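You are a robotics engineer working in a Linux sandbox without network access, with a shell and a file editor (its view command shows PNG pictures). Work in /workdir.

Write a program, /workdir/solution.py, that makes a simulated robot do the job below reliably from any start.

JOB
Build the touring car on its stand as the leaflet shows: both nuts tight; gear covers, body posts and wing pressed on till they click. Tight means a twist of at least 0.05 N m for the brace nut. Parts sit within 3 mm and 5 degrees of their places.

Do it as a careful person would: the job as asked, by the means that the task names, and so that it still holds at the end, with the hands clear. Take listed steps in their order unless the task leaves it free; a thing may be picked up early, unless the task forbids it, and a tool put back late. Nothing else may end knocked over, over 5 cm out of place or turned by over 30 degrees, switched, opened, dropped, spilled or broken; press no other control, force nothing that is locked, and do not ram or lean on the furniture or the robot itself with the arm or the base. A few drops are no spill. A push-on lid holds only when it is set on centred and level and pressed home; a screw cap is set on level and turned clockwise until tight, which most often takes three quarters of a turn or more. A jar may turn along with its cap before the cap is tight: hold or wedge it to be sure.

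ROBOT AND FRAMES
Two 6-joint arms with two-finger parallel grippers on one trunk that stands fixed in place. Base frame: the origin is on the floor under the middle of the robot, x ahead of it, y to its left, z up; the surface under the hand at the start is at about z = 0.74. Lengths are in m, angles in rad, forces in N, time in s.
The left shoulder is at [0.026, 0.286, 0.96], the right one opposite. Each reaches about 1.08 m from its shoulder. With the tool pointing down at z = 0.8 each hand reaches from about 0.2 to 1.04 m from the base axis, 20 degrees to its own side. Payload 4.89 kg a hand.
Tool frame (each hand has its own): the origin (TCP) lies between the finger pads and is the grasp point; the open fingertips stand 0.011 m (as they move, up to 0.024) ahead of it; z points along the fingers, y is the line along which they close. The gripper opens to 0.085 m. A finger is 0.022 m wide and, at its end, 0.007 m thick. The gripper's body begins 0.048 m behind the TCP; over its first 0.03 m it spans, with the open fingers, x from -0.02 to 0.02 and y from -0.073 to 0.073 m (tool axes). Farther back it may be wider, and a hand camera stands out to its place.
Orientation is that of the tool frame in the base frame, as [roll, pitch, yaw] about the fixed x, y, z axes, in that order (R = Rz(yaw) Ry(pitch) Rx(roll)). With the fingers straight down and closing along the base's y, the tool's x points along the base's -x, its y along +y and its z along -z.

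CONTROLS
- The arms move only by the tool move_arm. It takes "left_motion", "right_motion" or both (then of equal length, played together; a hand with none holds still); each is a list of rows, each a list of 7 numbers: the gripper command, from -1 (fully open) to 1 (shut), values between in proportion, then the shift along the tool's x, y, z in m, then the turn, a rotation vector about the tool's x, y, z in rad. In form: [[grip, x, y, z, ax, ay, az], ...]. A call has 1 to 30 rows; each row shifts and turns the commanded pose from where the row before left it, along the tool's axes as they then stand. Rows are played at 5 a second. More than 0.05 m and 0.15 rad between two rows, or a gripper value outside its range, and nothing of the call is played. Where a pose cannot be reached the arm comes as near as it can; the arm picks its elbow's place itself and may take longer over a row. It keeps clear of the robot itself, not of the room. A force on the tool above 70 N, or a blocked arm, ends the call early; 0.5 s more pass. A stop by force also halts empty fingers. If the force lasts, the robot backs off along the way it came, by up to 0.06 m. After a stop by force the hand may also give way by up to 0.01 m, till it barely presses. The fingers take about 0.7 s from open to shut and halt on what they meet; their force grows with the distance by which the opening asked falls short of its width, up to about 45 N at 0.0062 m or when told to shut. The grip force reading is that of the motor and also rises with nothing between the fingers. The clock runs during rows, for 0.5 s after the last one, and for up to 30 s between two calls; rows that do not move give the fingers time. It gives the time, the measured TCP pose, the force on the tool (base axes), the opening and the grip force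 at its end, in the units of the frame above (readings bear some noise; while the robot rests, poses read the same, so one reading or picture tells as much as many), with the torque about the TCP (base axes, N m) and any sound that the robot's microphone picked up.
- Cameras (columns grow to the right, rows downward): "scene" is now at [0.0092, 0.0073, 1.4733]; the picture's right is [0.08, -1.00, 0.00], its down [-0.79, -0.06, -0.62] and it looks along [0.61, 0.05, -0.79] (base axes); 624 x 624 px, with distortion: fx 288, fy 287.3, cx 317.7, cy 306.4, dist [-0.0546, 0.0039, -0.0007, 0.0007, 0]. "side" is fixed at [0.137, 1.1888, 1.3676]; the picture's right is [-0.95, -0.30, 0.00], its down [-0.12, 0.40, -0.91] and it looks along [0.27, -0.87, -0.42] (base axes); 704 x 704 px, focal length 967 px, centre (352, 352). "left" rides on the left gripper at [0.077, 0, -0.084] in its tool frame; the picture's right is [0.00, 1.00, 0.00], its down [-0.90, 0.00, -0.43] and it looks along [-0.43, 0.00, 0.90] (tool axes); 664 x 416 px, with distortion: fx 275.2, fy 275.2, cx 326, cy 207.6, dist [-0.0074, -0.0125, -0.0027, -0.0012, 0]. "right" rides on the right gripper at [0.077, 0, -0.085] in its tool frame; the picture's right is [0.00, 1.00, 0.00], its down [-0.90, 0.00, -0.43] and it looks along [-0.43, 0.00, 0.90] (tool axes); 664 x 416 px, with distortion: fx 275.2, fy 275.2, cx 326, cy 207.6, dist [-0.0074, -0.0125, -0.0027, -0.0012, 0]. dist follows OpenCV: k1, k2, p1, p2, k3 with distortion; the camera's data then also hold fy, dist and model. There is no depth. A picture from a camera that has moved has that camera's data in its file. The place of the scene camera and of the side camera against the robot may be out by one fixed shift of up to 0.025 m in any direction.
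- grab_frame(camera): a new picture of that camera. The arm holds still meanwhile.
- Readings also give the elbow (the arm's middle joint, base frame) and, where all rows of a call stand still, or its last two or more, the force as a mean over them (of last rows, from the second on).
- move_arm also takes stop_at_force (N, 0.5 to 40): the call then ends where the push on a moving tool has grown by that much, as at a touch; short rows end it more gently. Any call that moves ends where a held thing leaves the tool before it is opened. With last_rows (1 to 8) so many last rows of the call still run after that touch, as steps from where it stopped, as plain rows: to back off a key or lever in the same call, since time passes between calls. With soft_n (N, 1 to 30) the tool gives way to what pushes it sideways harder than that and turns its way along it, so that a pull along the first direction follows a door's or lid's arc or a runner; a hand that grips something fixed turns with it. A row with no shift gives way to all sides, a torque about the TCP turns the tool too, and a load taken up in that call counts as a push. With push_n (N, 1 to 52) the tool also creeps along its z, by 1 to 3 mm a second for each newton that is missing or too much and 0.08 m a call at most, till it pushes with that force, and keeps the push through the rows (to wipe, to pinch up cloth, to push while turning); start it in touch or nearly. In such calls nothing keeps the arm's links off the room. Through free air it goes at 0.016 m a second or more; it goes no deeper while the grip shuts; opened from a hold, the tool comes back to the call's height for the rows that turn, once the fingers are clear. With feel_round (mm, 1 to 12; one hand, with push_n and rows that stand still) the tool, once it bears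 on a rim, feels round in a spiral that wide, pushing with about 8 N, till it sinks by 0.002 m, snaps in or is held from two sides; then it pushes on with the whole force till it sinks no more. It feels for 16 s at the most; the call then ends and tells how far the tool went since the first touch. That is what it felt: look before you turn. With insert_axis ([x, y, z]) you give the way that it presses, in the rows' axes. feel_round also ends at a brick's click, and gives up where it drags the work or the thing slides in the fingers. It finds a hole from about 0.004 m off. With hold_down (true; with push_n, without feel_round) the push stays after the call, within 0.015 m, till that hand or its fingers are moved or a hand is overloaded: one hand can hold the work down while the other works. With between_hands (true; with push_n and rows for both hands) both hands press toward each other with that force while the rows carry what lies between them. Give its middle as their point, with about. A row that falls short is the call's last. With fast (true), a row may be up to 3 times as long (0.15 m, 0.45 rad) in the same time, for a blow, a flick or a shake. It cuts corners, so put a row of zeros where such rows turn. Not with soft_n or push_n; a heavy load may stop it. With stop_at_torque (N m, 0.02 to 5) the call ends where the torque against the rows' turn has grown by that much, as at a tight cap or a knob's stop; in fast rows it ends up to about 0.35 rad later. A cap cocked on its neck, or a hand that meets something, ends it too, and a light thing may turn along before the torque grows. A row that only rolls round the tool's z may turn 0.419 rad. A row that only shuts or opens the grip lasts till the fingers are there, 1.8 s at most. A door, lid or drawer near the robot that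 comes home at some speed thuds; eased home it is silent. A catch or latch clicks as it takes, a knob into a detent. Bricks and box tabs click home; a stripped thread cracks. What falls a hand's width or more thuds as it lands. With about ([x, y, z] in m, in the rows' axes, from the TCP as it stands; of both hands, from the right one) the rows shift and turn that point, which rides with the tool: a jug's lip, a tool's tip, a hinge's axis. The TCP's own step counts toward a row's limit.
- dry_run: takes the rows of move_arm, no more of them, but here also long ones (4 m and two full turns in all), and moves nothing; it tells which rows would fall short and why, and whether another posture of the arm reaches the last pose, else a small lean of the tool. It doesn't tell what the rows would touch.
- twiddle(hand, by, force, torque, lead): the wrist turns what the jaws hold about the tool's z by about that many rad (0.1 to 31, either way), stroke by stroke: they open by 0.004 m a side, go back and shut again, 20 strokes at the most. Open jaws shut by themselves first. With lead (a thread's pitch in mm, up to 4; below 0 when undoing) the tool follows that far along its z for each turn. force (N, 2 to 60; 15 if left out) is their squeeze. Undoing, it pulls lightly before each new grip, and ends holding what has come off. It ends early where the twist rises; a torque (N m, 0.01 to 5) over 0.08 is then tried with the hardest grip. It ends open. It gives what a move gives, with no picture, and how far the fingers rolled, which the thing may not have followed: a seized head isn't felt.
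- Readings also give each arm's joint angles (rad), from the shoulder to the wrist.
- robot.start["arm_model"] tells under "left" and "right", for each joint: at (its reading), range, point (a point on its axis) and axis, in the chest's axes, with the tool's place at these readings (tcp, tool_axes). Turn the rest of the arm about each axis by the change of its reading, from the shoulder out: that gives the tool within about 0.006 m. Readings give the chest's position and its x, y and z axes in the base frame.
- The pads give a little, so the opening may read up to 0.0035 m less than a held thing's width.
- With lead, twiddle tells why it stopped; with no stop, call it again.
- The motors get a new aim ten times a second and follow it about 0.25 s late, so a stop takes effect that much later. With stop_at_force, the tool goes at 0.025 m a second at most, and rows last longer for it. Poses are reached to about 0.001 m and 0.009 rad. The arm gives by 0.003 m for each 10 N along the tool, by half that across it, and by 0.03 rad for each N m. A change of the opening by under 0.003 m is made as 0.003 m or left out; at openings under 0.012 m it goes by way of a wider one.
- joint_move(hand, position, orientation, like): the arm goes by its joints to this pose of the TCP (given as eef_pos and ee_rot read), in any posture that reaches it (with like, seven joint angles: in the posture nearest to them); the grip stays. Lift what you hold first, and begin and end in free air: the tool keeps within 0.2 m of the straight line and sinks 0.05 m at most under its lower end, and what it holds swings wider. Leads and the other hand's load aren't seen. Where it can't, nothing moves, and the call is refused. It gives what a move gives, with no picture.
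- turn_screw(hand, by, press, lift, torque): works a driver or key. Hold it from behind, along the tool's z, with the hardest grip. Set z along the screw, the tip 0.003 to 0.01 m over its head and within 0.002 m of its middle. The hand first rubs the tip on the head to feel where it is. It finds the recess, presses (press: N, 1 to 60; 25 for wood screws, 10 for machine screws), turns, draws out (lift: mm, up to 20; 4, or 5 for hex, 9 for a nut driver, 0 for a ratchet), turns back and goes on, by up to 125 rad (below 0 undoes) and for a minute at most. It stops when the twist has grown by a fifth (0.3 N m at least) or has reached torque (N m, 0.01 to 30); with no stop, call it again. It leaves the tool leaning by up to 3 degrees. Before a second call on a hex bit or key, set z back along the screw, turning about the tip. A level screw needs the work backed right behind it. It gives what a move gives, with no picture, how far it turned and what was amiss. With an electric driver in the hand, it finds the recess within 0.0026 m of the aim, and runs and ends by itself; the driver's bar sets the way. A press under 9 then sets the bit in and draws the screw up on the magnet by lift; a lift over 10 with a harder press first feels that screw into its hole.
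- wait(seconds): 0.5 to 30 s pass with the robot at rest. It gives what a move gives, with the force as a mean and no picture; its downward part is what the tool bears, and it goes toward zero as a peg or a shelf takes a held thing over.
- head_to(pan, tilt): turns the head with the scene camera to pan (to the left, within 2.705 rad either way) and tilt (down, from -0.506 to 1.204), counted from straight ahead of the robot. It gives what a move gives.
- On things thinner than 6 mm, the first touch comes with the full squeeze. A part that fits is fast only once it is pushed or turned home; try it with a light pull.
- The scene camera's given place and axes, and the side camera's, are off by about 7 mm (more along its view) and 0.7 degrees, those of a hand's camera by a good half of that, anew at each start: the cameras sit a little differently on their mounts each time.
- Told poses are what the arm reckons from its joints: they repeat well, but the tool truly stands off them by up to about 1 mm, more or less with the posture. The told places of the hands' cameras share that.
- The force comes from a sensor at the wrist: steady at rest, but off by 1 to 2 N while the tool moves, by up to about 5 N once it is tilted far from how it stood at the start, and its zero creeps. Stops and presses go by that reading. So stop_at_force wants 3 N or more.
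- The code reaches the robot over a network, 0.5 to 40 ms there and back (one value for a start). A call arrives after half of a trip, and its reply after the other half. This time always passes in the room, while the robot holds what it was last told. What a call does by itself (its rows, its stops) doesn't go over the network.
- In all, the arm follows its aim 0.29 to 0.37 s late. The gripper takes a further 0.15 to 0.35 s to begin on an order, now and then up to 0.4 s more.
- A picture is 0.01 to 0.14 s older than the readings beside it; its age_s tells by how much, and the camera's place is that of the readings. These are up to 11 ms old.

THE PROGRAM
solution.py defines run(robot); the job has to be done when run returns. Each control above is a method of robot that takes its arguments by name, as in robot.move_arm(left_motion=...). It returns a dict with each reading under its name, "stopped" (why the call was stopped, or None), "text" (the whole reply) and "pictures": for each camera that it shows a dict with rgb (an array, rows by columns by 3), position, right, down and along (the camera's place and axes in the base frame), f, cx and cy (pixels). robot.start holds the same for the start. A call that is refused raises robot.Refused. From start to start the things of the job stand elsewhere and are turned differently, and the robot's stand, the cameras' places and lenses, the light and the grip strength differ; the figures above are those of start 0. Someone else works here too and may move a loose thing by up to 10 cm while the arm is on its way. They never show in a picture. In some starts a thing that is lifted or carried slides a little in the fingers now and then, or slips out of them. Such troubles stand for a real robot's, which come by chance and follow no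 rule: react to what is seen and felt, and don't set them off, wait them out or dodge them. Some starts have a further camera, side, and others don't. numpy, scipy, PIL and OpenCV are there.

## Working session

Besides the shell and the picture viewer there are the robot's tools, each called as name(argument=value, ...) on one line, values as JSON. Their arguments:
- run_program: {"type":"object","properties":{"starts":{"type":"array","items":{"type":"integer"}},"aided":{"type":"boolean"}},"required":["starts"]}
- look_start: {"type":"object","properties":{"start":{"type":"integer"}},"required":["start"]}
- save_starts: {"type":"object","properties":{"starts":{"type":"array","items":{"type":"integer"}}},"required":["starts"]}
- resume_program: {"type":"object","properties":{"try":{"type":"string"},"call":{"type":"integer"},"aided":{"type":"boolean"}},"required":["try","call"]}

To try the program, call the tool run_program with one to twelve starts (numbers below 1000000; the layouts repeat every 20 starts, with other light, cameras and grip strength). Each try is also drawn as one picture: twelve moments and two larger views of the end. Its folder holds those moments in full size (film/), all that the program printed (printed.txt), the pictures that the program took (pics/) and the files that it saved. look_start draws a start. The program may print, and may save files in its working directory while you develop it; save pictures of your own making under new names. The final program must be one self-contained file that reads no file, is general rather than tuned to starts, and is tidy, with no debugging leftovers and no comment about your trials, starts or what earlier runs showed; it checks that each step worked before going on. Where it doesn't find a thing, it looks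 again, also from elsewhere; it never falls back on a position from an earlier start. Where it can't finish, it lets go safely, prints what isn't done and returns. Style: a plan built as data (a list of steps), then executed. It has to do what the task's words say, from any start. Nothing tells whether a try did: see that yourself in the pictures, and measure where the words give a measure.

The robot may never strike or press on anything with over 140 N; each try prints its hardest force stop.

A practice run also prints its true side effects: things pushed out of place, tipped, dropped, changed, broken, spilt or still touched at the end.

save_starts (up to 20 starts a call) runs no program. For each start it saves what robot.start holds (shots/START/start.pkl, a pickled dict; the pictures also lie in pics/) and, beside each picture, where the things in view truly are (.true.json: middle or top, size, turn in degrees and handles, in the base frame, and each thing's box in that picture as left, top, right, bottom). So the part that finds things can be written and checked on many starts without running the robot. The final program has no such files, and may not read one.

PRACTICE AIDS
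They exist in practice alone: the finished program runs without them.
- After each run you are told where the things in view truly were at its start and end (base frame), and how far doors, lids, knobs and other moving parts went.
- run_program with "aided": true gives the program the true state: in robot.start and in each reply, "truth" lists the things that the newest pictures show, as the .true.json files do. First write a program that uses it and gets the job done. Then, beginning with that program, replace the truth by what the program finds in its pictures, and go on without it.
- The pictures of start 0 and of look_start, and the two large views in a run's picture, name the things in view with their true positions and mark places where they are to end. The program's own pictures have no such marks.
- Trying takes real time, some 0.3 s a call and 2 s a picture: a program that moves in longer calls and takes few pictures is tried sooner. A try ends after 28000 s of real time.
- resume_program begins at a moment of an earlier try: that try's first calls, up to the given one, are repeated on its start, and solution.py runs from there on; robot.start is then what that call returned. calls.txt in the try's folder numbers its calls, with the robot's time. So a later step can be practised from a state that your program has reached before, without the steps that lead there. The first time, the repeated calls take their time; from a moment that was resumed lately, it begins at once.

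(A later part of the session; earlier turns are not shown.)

View /workdir/tmp/a.png

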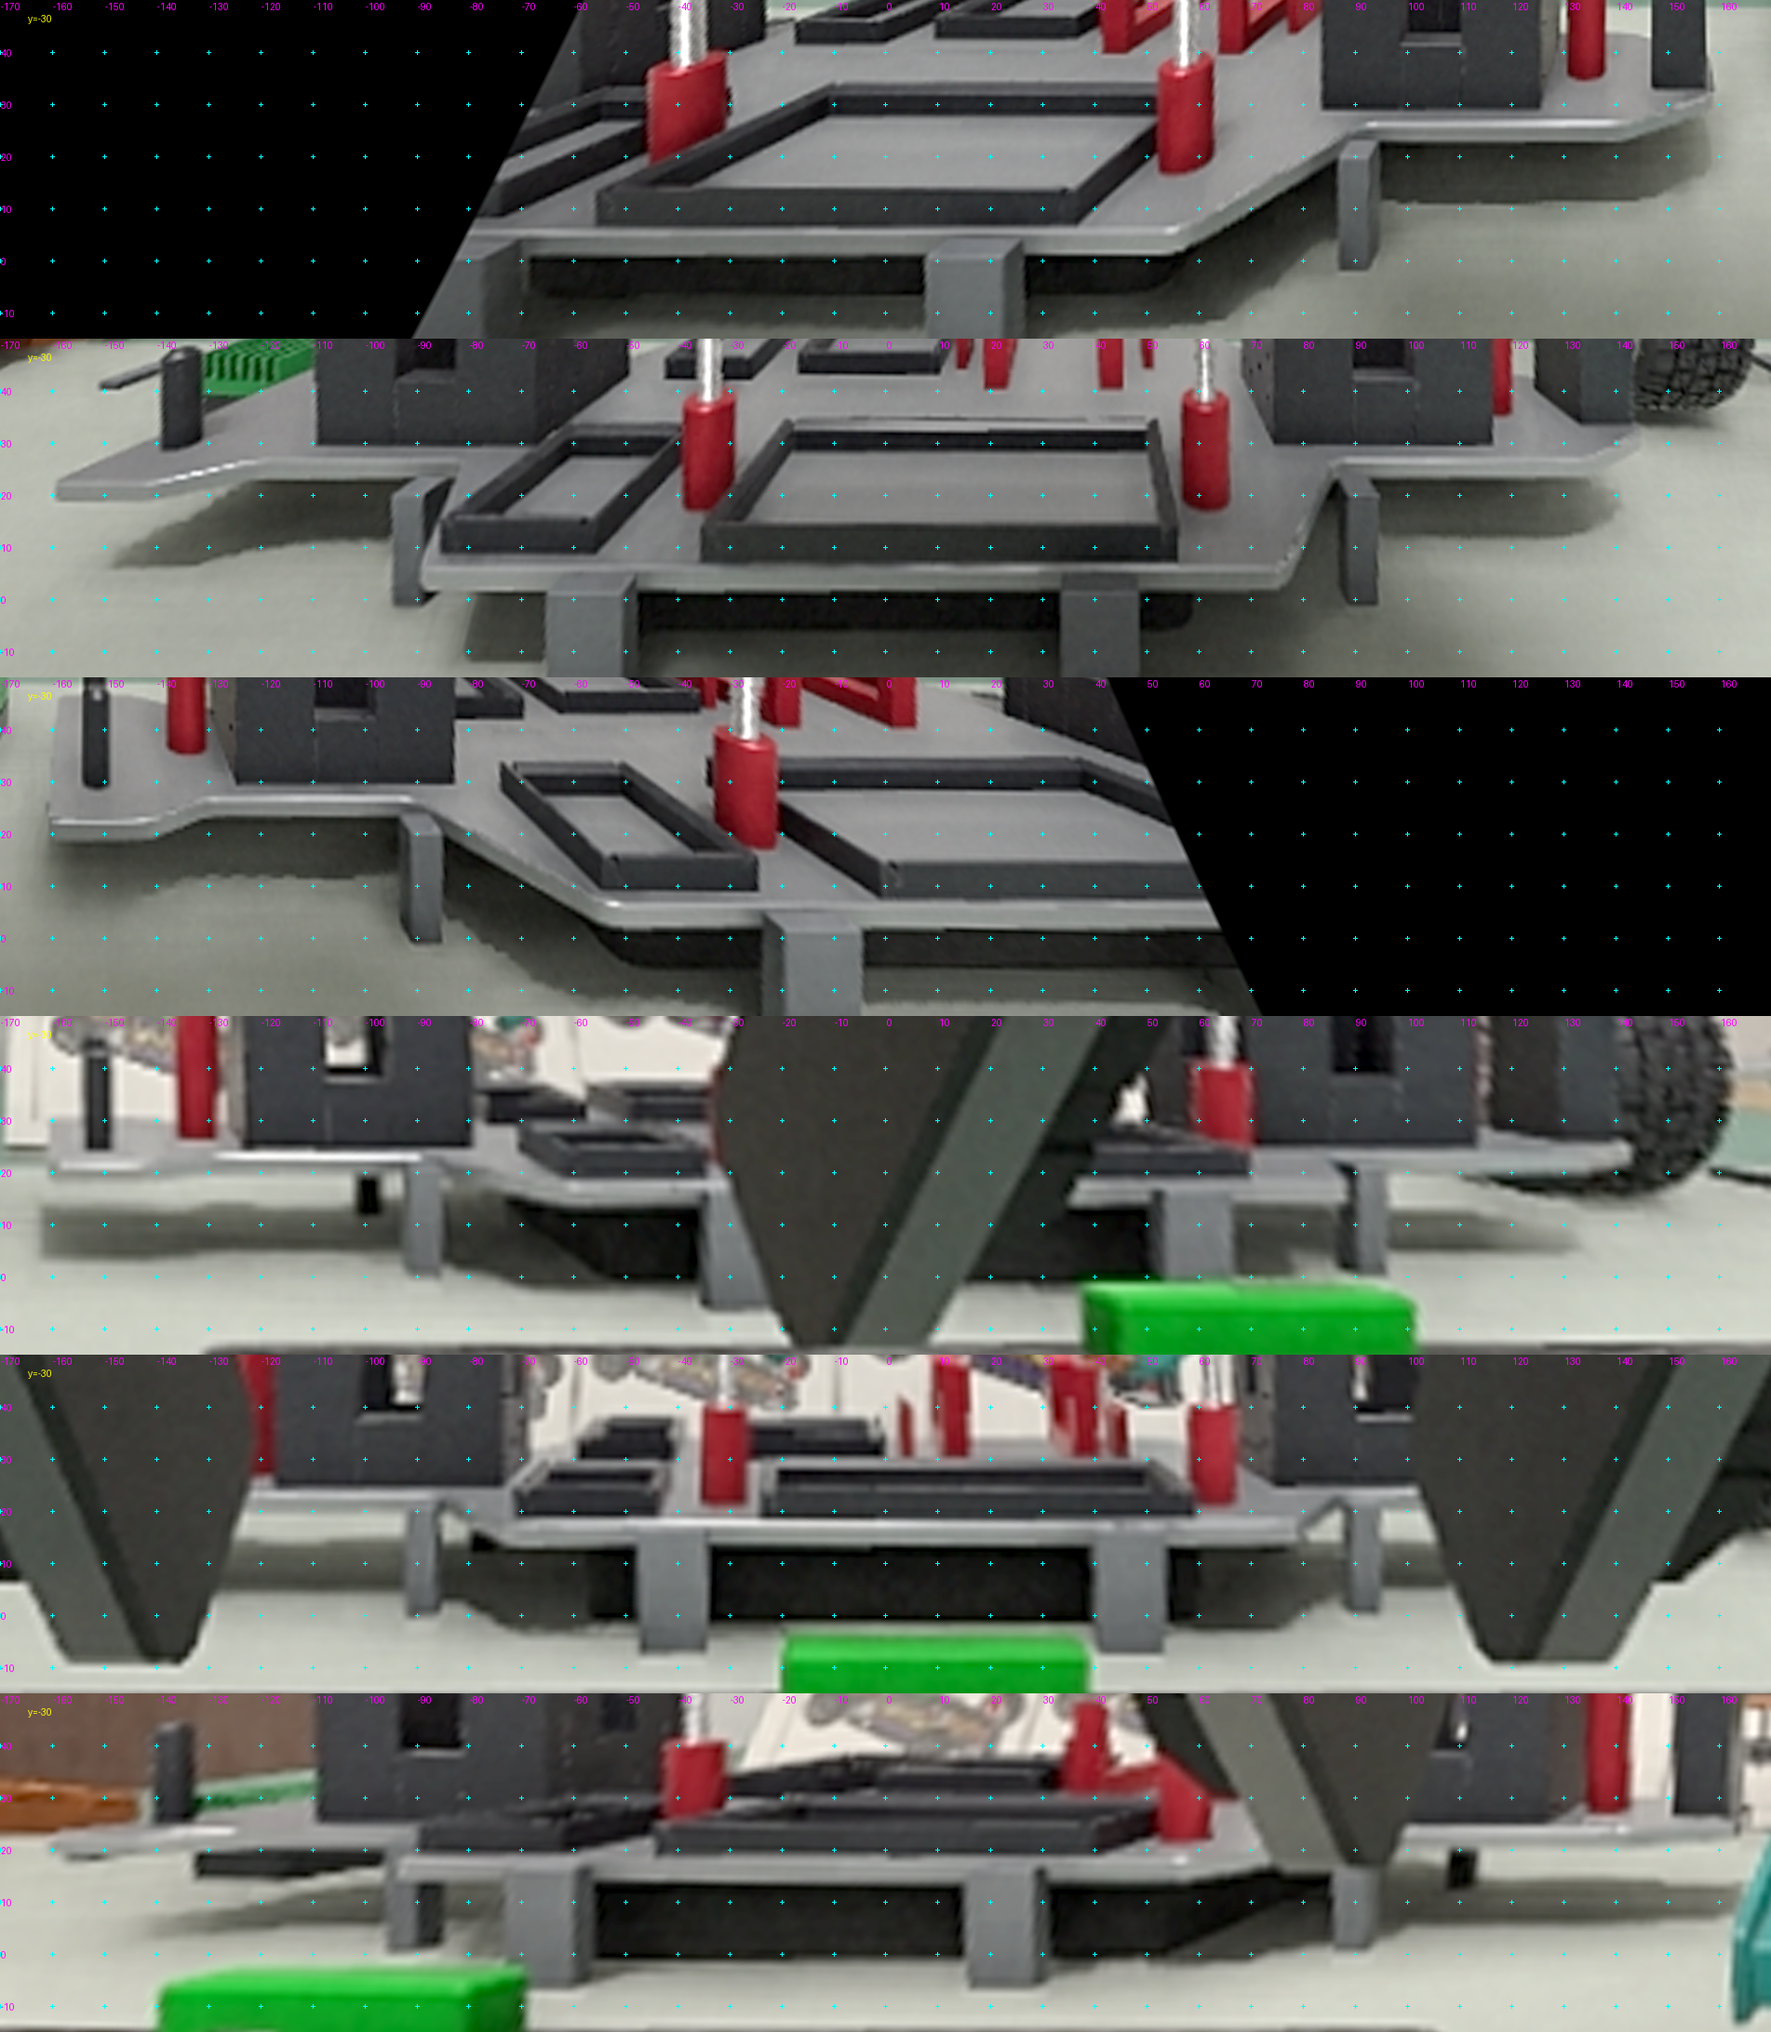

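View /workdir/tmp/b.png

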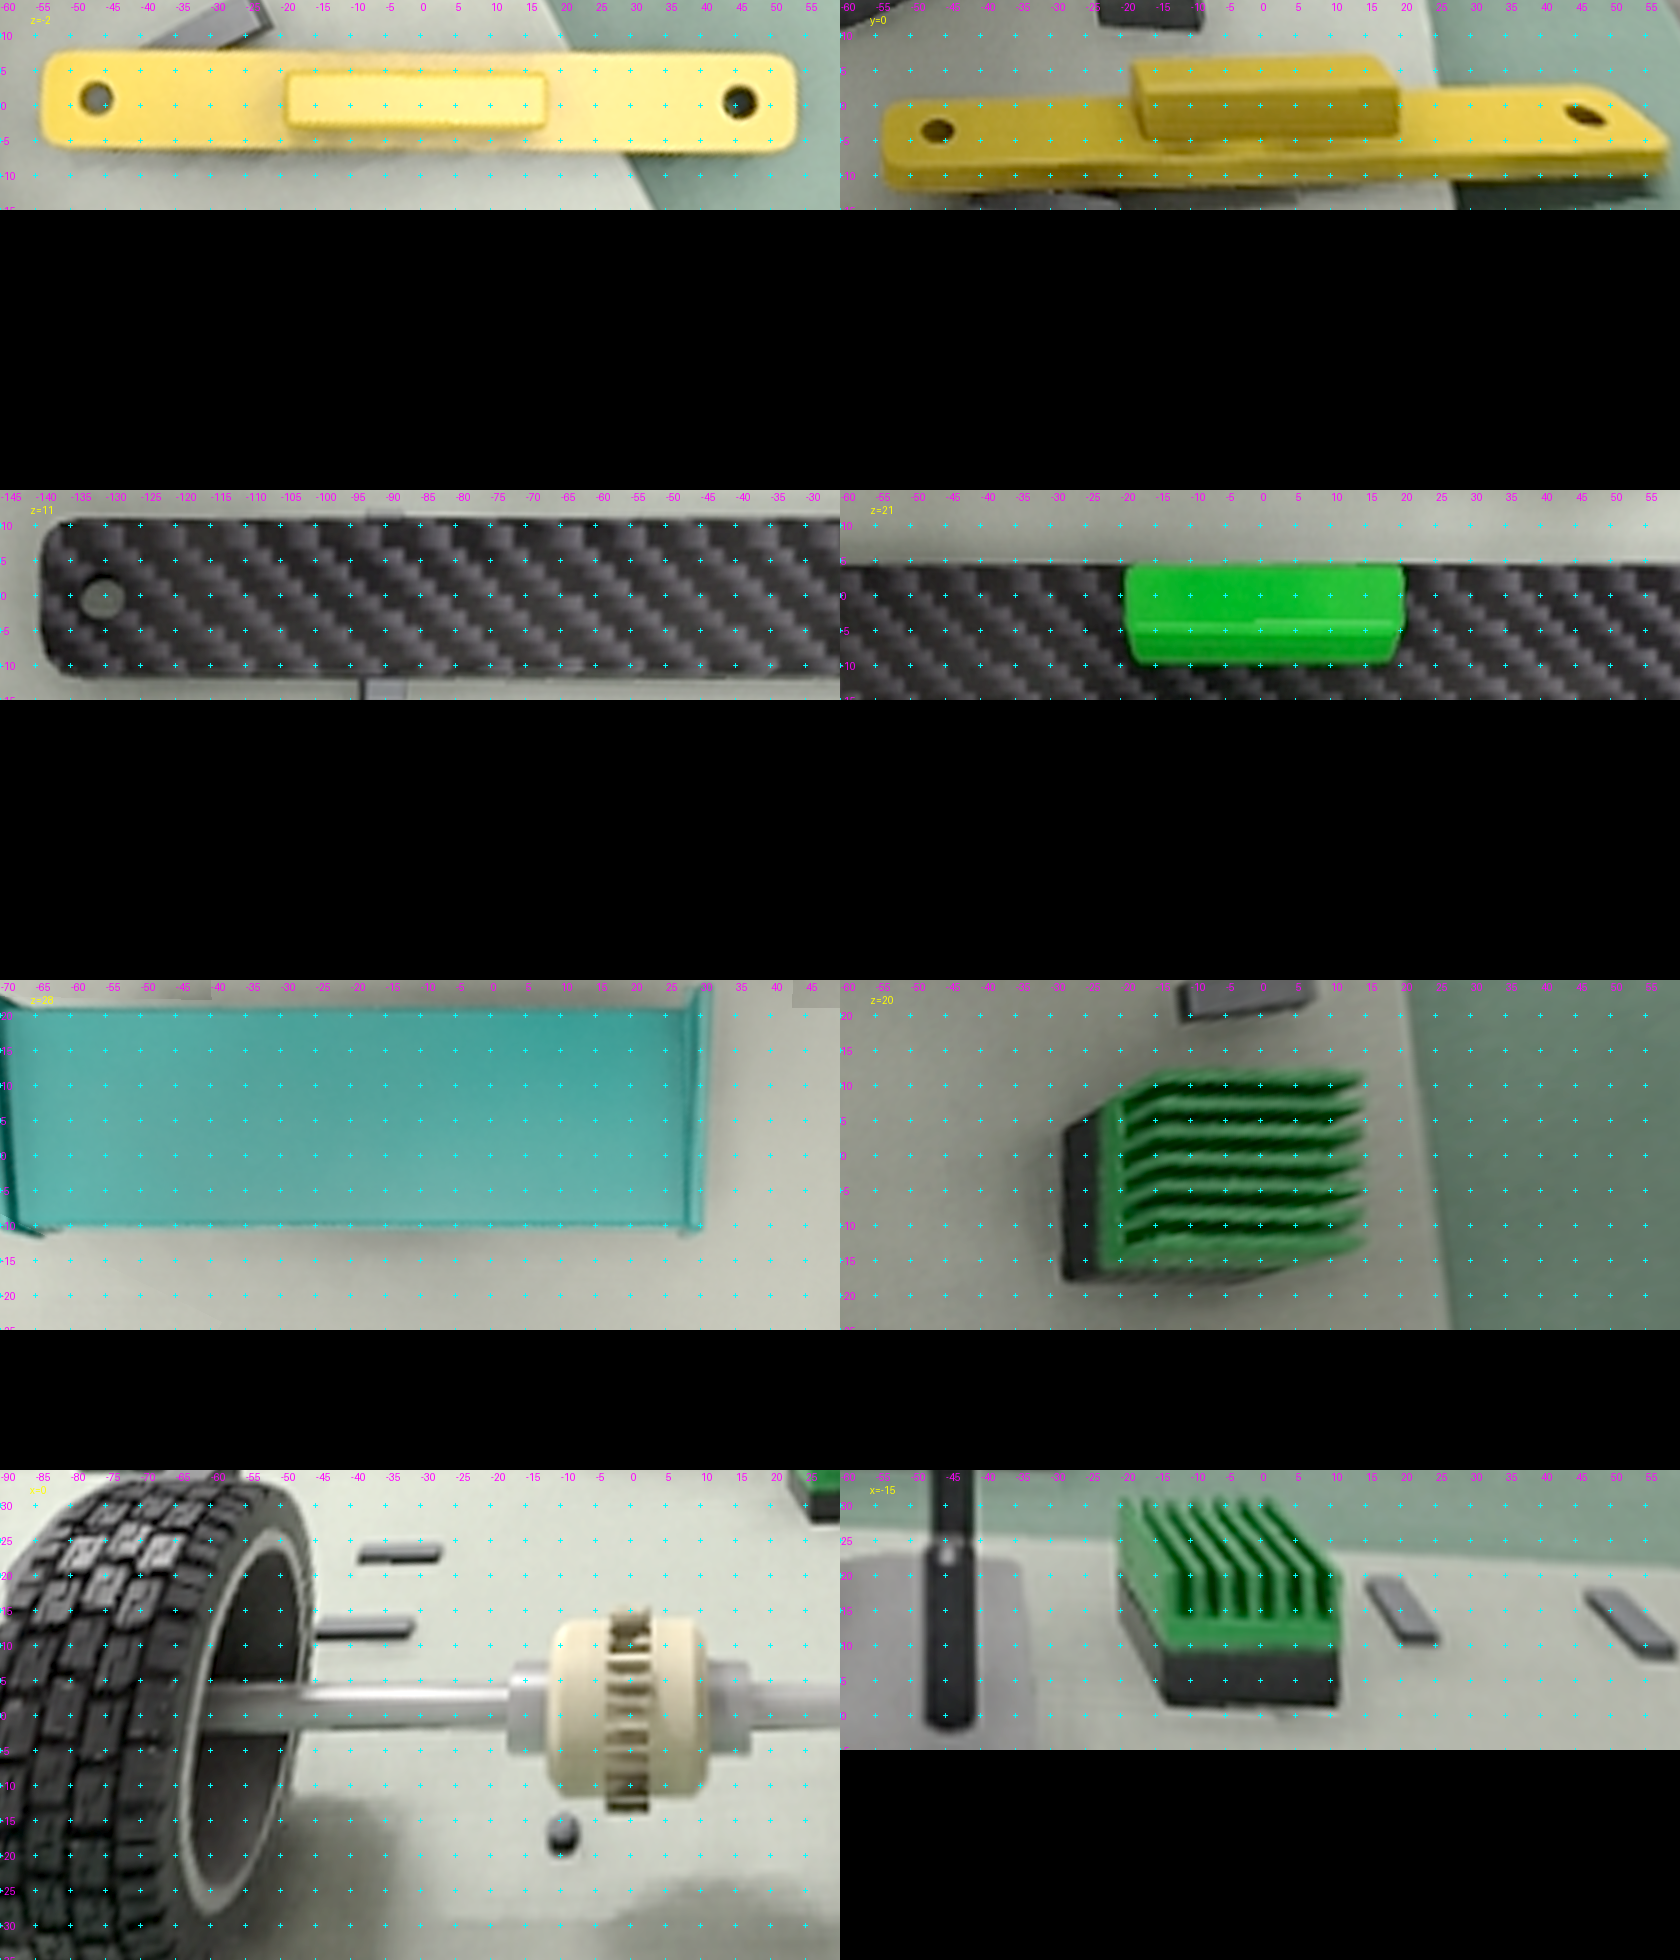

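```bash
cd /workdir; ls; ls src tools tmp runs; wc -l src/*.py tools/*.py; free -m
```

```text
pics
runs
shots
solution.py
src
start0
tmp
tools
runs:
002_start1
003_start0
004_start16
005_start16
006_start16
007_start16
007_start3
007_start5
008_start16
009_start16
010_start16

src:
a_geom.py
e1.py
e2.py
e3.py
e4.py
e5.py
e6.py
e7.py
e8.py
explib.py
t_chassis.py
t_parts.py
t_view.py
view.py
x_hand.py

tmp:
a.png
b.png
f1.py
f2.py
f3.py
left_a.png
obs.pkl

tools:
ba.py
dev.py
montage.py
ortho.py
show.py
  189 src/a_geom.py
   16 src/e1.py
   39 src/e2.py
   35 src/e3.py
   30 src/e4.py
   26 src/e5.py
   20 src/e6.py
   45 src/e7.py
   61 src/e8.py
   54 src/explib.py
   21 src/t_chassis.py
   18 src/t_parts.py
   77 src/t_view.py
   14 src/view.py
   77 src/x_hand.py
   50 tools/ba.py
   53 tools/dev.py
   12 tools/montage.py
   46 tools/ortho.py
   20 tools/show.py
  903 total
               total        used        free      shared  buff/cache   available
Mem:            3984         246        3831          13          62        3738
Swap:              0           0           0
```

```bash
cd /workdir; cat src/a_geom.py; cat src/t_view.py
```

```text
import itertools
import math
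from dataclasses import dataclass, field

import cv2
import numpy as np
from scipy.optimize import least_squares
from scipy.spatial import ConvexHull
from scipy.spatial.transform import Rotation

# ---------------------------------------------------------------------------
# Poses are 4 x 4 matrices; lengths are in mm, angles in rad.
# ---------------------------------------------------------------------------

X, Y, Z = np.eye(3)
DEG = math.pi / 180


def unit(v):
    return v / np.linalg.norm(v, axis=-1, keepdims=True)


def turn(axis, angle):
    return Rotation.from_rotvec(np.asarray(axis, float) * angle).as_matrix()


def rotvec(rot):
    return Rotation.from_matrix(rot[:3, :3]).as_rotvec()


def pose_of(at=(0, 0, 0), rot=None):
    pose = np.eye(4)
    pose[:3, 3] = at
    if rot is not None:
        pose[:3, :3] = rot
    return pose


def inverse(pose):
    return pose_of(-pose[:3, :3].T @ pose[:3, 3], pose[:3, :3].T)


def moved(pose, points):
    return np.asarray(points, float) @ pose[:3, :3].T + pose[:3, 3]


def shifted(pose, by):
    return pose_of(pose[:3, 3] + by, pose[:3, :3])


def nudged(pose, step):
    """The pose after a shift step[:3] and a turn step[3:], both in its own axes."""
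    return pose @ pose_of(step[:3], turn(step[3:], 1.0))


def offset(start, end):
    """The step that nudges start onto end."""
    between = inverse(start) @ end
    return np.r_[between[:3, 3], rotvec(between)]


def heading(pose):
    return math.atan2(pose[1, 0], pose[0, 0])


def angle_between(a, b):
    return math.atan2(np.linalg.norm(np.cross(a, b)), np.dot(a, b))


def swing(a, b):
    """The least rotation that takes direction a to direction b."""
    axis = np.cross(a, b)
    if np.linalg.norm(axis) < 1e-9:
        axis = np.cross(a, X if abs(a[0]) < 0.9 else Y)
    return turn(unit(axis), angle_between(a, b))


# ---------------------------------------------------------------------------
# Shapes: unions of convex solids
# ---------------------------------------------------------------------------

@dataclass
class Solid:
    corners: np.ndarray
    colour: str
    traced: bool = True  # its edges show well in pictures


def box(xs, ys, zs, colour, traced=True):
    return Solid(np.array(list(itertools.product(xs, ys, zs)), float), colour, traced)


def prism(outline, axis, span, colour, traced=True):
    """A convex outline drawn out along axis 0, 1 or 2."""
    return Solid(np.array([np.insert(np.array(p, float), axis, s) for p in outline for s in span]), colour, traced)


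def rod(axis, centre, profile, colour, traced=True):
    """A turned solid; profile lists (place along the axis, diameter)."""
    angles = np.arange(24) * 15 * DEG
    ring = np.c_[np.cos(angles), np.sin(angles)] * 0.503
    return Solid(np.vstack([np.insert(ring * d + centre, axis, s, axis=1) for s, d in profile]), colour, traced)


def mirrored(solids, axis):
    flip = 1 - 2 * np.eye(3)[axis]
    return solids + [Solid(s.corners * flip, s.colour, s.traced) for s in solids]


def faces_and_edges(corners):
    """The face planes of a convex solid and its edges (two ends, two faces)."""
    hull = ConvexHull(corners)
    same = np.abs(hull.equations[:, None] - hull.equations[None]).max(axis=2) < 1e-6
    first, face = np.unique(same.argmax(axis=1), return_inverse=True)
    edges = [(*corners[np.delete(hull.simplices[i], k)], face[i], face[j])
             for i, around in enumerate(hull.neighbors) for k, j in enumerate(around) if face[i] < face[j]]
    return hull.equations[first], edges


class Shape:
    """Convex solids with sample points along their edges; marks are rings drawn on a face."""

    def __init__(self, solids, marks=(), spacing=1.5):
        self.solids = solids
        self.corners = np.vstack([s.corners for s in solids])
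        self.low, self.high = self.corners.min(axis=0), self.corners.max(axis=0)
        self.middle = (self.low + self.high) / 2
        self.radius = np.linalg.norm(self.corners - self.middle, axis=1).max()
        planes, samples, self.first_plane = [], [], []
        for k, solid in enumerate(solids):
            faces, edges = faces_and_edges(solid.corners)
            self.first_plane.append(len(planes))
            for a, b, i, j in edges if solid.traced else ():
                length = np.linalg.norm(b - a)
                count = max(1, round(length / spacing))
                samples += [np.r_[a + (b - a) * (n + 0.5) / count, (b - a) / length, faces[i, :3], faces[j, :3],
                                  k, len(planes) + i, len(planes) + j] for n in range(count)]
            planes += list(faces)
        self.planes = np.array(planes)
        samples = np.array(samples).reshape(-1, 15)
        samples = samples[~self._seams(samples)]
        for centre, normal, diameter in marks:
            frame = swing(Z, np.array(normal, float))
            rim = [np.r_[centre + frame @ [math.cos(a), math.sin(a), 0] * diameter / 2,
                         frame @ [-math.sin(a), math.cos(a), 0], normal, np.zeros(3), -1, -1, -1]
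                   for a in np.arange(0, 2 * math.pi, spacing / diameter)]
            samples = np.vstack([samples, rim])
        self.points, self.tangents, self.normals_a, self.normals_b = np.split(samples[:, :12], 4, axis=1)
        self.owner = samples[:, 12].astype(int)
        self.plane_ids = samples[:, 13:].astype(int)
        self.rounded = np.einsum('ij,ij->i', self.normals_a, self.normals_b) > math.cos(24 * DEG)

    def _seams(self, samples):
        """Which samples lie where one face runs on flush into another of the same colour."""
        points, tangents, first, second = np.split(samples[:, :12], 4, axis=1)
        colours = np.array([s.colour for s in self.solids])
        alike = colours[samples[:, 12].astype(int)][:, None] == colours[None]
        seam = self.distances(points).min(axis=1, initial=1) < -0.05
        for normal, other in ((first, second), (second, first)):
            onward = np.cross(tangents, normal)
            onward *= np.sign(np.einsum('ij,ij->i', onward, other))[:, None]
            under = (self.distances(points + 0.2 * onward - 0.03 * normal) < 0) & alike
            over = self.distances(points + 0.2 * onward + 0.03 * normal) < 0
            seam |= under.any(axis=1) & ~over.any(axis=1)
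        return seam

    def distances(self, points):
        """A lower bound of the signed distance from each point to each solid."""
        return np.maximum.reduceat(points @ self.planes[:, :3].T + self.planes[:, 3], self.first_plane, axis=1)

    def hides(self, eye, points, slack=0.4):
        """Which points lie behind a solid as seen from the eye."""
        rays = (points - eye).astype(np.float32)
        height = (self.planes[:, :3] @ eye + self.planes[:, 3] + 0.02).astype(np.float32)
        slope = rays @ self.planes[:, :3].T.astype(np.float32)
        crossing = -height / np.where(slope == 0, np.float32(1e-9), slope)
        enter = np.maximum.reduceat(np.where(slope < 0, crossing, -1), self.first_plane, axis=1)
        leave = np.minimum.reduceat(np.where(slope >= 0, crossing, 9), self.first_plane, axis=1)
        end = 1 - slack / np.linalg.norm(rays, axis=1, keepdims=True)
        return ((enter < leave) & (enter < end) & (leave > 0)).any(axis=1)

    def edges_seen(self, eye):
        """The indices of the samples that make an edge in a picture taken from the eye."""
        rays = unit(self.points - eye)
        a = np.einsum('ij,ij->i', rays, self.normals_a) < 0
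        b = np.einsum('ij,ij->i', rays, self.normals_b) < 0
        lengthwise = np.abs(np.einsum('ij,ij->i', rays, self.tangents)) > 0.95
        index = np.flatnonzero(np.where(self.rounded, a != b, a | b) & ~lengthwise)
        return index[~self.hides(eye, self.points[index])]
class View:
    def __init__(self, picture, pose=None):
        self.rgb = np.asarray(picture['rgb'])
        self.image = self.rgb.astype(np.float32)
        self.focal = np.array([picture['f'], picture.get('fy', picture['f'])])
        self.centre = np.array([picture['cx'], picture['cy']])
        self.dist = np.array(picture.get('dist', np.zeros(5)), float)
        u, _, vt = np.linalg.svd(np.array([picture['right'], picture['down'], picture['along']]).T)
        self.told = pose_of(np.array(picture['position']) * 1000, u @ vt)
        self.pose = self.told
        self.open = np.ones(self.rgb.shape[:2], bool)

    def project(self, points):
        """Pixels of points given in the camera's frame; far outside the picture for those it can't see."""
        flat = points[:, :2] / np.maximum(points[:, 2:], 1e-3)
        x, y = flat.T
        r2 = x * x + y * y
        k1, k2, p1, p2, _ = self.dist
        bent = flat * (1 + r2 * (k1 + k2 * r2))[:, None] + np.c_[2 * p1 * x * y + p2 * (r2 + 2 * x * x), p1 * (r2 + 2 * y * y) + 2 * p2 * x * y]
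        return np.where((r2 < 2.8)[:, None], bent, flat.clip(-9, 9)) * self.focal + self.centre

    def shows(self, pixels, margin=3):
        height, width = self.open.shape
        inside = ((pixels >= margin) & (pixels < [width - 1 - margin, height - 1 - margin])).all(axis=1)
        column, row = np.rint(pixels[inside]).astype(int).T
        inside[inside] = self.open[row, column]
        return inside


def find_edges(image, pixels, normals, reach):
    """For each pixel the signed way along its normal to the likeliest edge, and that edge's strength."""
    step = 0.5 if reach < 5 else 1.0
    ways = np.arange(-reach - 1 - step, reach + 1 + step + 0.01, step)
    spots = pixels[:, None] + ways[None, :, None] * normals[:, None]
    along = normals[:, None, ::-1] * [1, -1]
    profile = sum(cv2.remap(image, (spots + s * along).astype(np.float32), None, cv2.INTER_CUBIC, borderMode=cv2.BORDER_REPLICATE)
                  for s in (-1, 0, 1)).reshape(len(pixels), len(ways), -1) / 3
    slope = np.linalg.norm(profile[:, 2:] - profile[:, :-2], axis=2) / (2 * step)
    left, middle, right = slope[:, :-2], slope[:, 1:-1], slope[:, 2:]
    ways = ways[2:-2]
    merit = np.where((middle >= left) & (middle > right), middle * np.exp(-(ways / reach) ** 2), 0)
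    rows, best = np.arange(len(pixels)), merit.argmax(axis=1)
    left, middle, right = left[rows, best], middle[rows, best], right[rows, best]
    fine = (0.5 * (right - left) / np.maximum(2 * middle - left - right, 1e-6)).clip(-0.5, 0.5)
    return ways[best] + fine * step, np.where(merit[rows, best] > 0, middle, 0)


def edge_rows(shape, pose, view, reach, blockers=()):
    """Linear equations for a step of the pose that brings the shape's edges onto those of the picture."""
    local = inverse(view.pose) @ pose
    index = shape.edges_seen(inverse(local)[:3, 3])
    index = index[view.shows(view.project(moved(local, shape.points[index])))]
    for other, at in blockers:
        index = index[~other.hides(moved(inverse(at), view.pose[:3, 3]), moved(inverse(at) @ pose, shape.points[index]))]
    if not len(index):
        return np.zeros((0, 6)), np.zeros(0), np.zeros(0), index, np.zeros((0, 2)), np.zeros((0, 2))
    points = moved(local, shape.points[index])
    pixels = view.project(points)
    rates = np.stack([view.project(points + 0.01 * axis) - pixels for axis in local[:3, :3].T], axis=2) * 100
    normals = unit(np.einsum('ijk,ik->ij', rates, shape.tangents[index]))[:, ::-1] * [1, -1]
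    pull = np.einsum('ij,ijk->ik', normals, rates)
    ways, strength = find_edges(view.image, pixels, normals, reach)
    return np.c_[pull, np.cross(shape.points[index], pull)], ways, strength, index, pixels, normals


def fit(shape, pose, views, reaches=(4, 3, 2, 1.5, 1.5), spread=(5, 5, 5, .1, .1, .1), blockers=()):
    start, prior = pose, np.diag(1 / np.square(spread))
    for reach in reaches:
        found = [edge_rows(shape, pose, v, reach, blockers) for v in views]
        rows, ways, strength = (np.concatenate([f[k] for f in found]) for k in range(3))
        step = np.zeros(6)
        for scale in (0.8, 0.5, 0.35, 0.3):
            weight = strength ** 2 / (strength ** 2 + 100) / (1 + ((ways - rows @ step) / (scale * reach)) ** 2) ** 2
            info = rows.T @ (rows * weight[:, None])
            step = np.linalg.solve(info + prior, rows.T @ (weight * ways) + prior @ offset(pose, start))
        pose = nudged(pose, step)
    return pose, info, weight.mean() if len(weight) else 0
```

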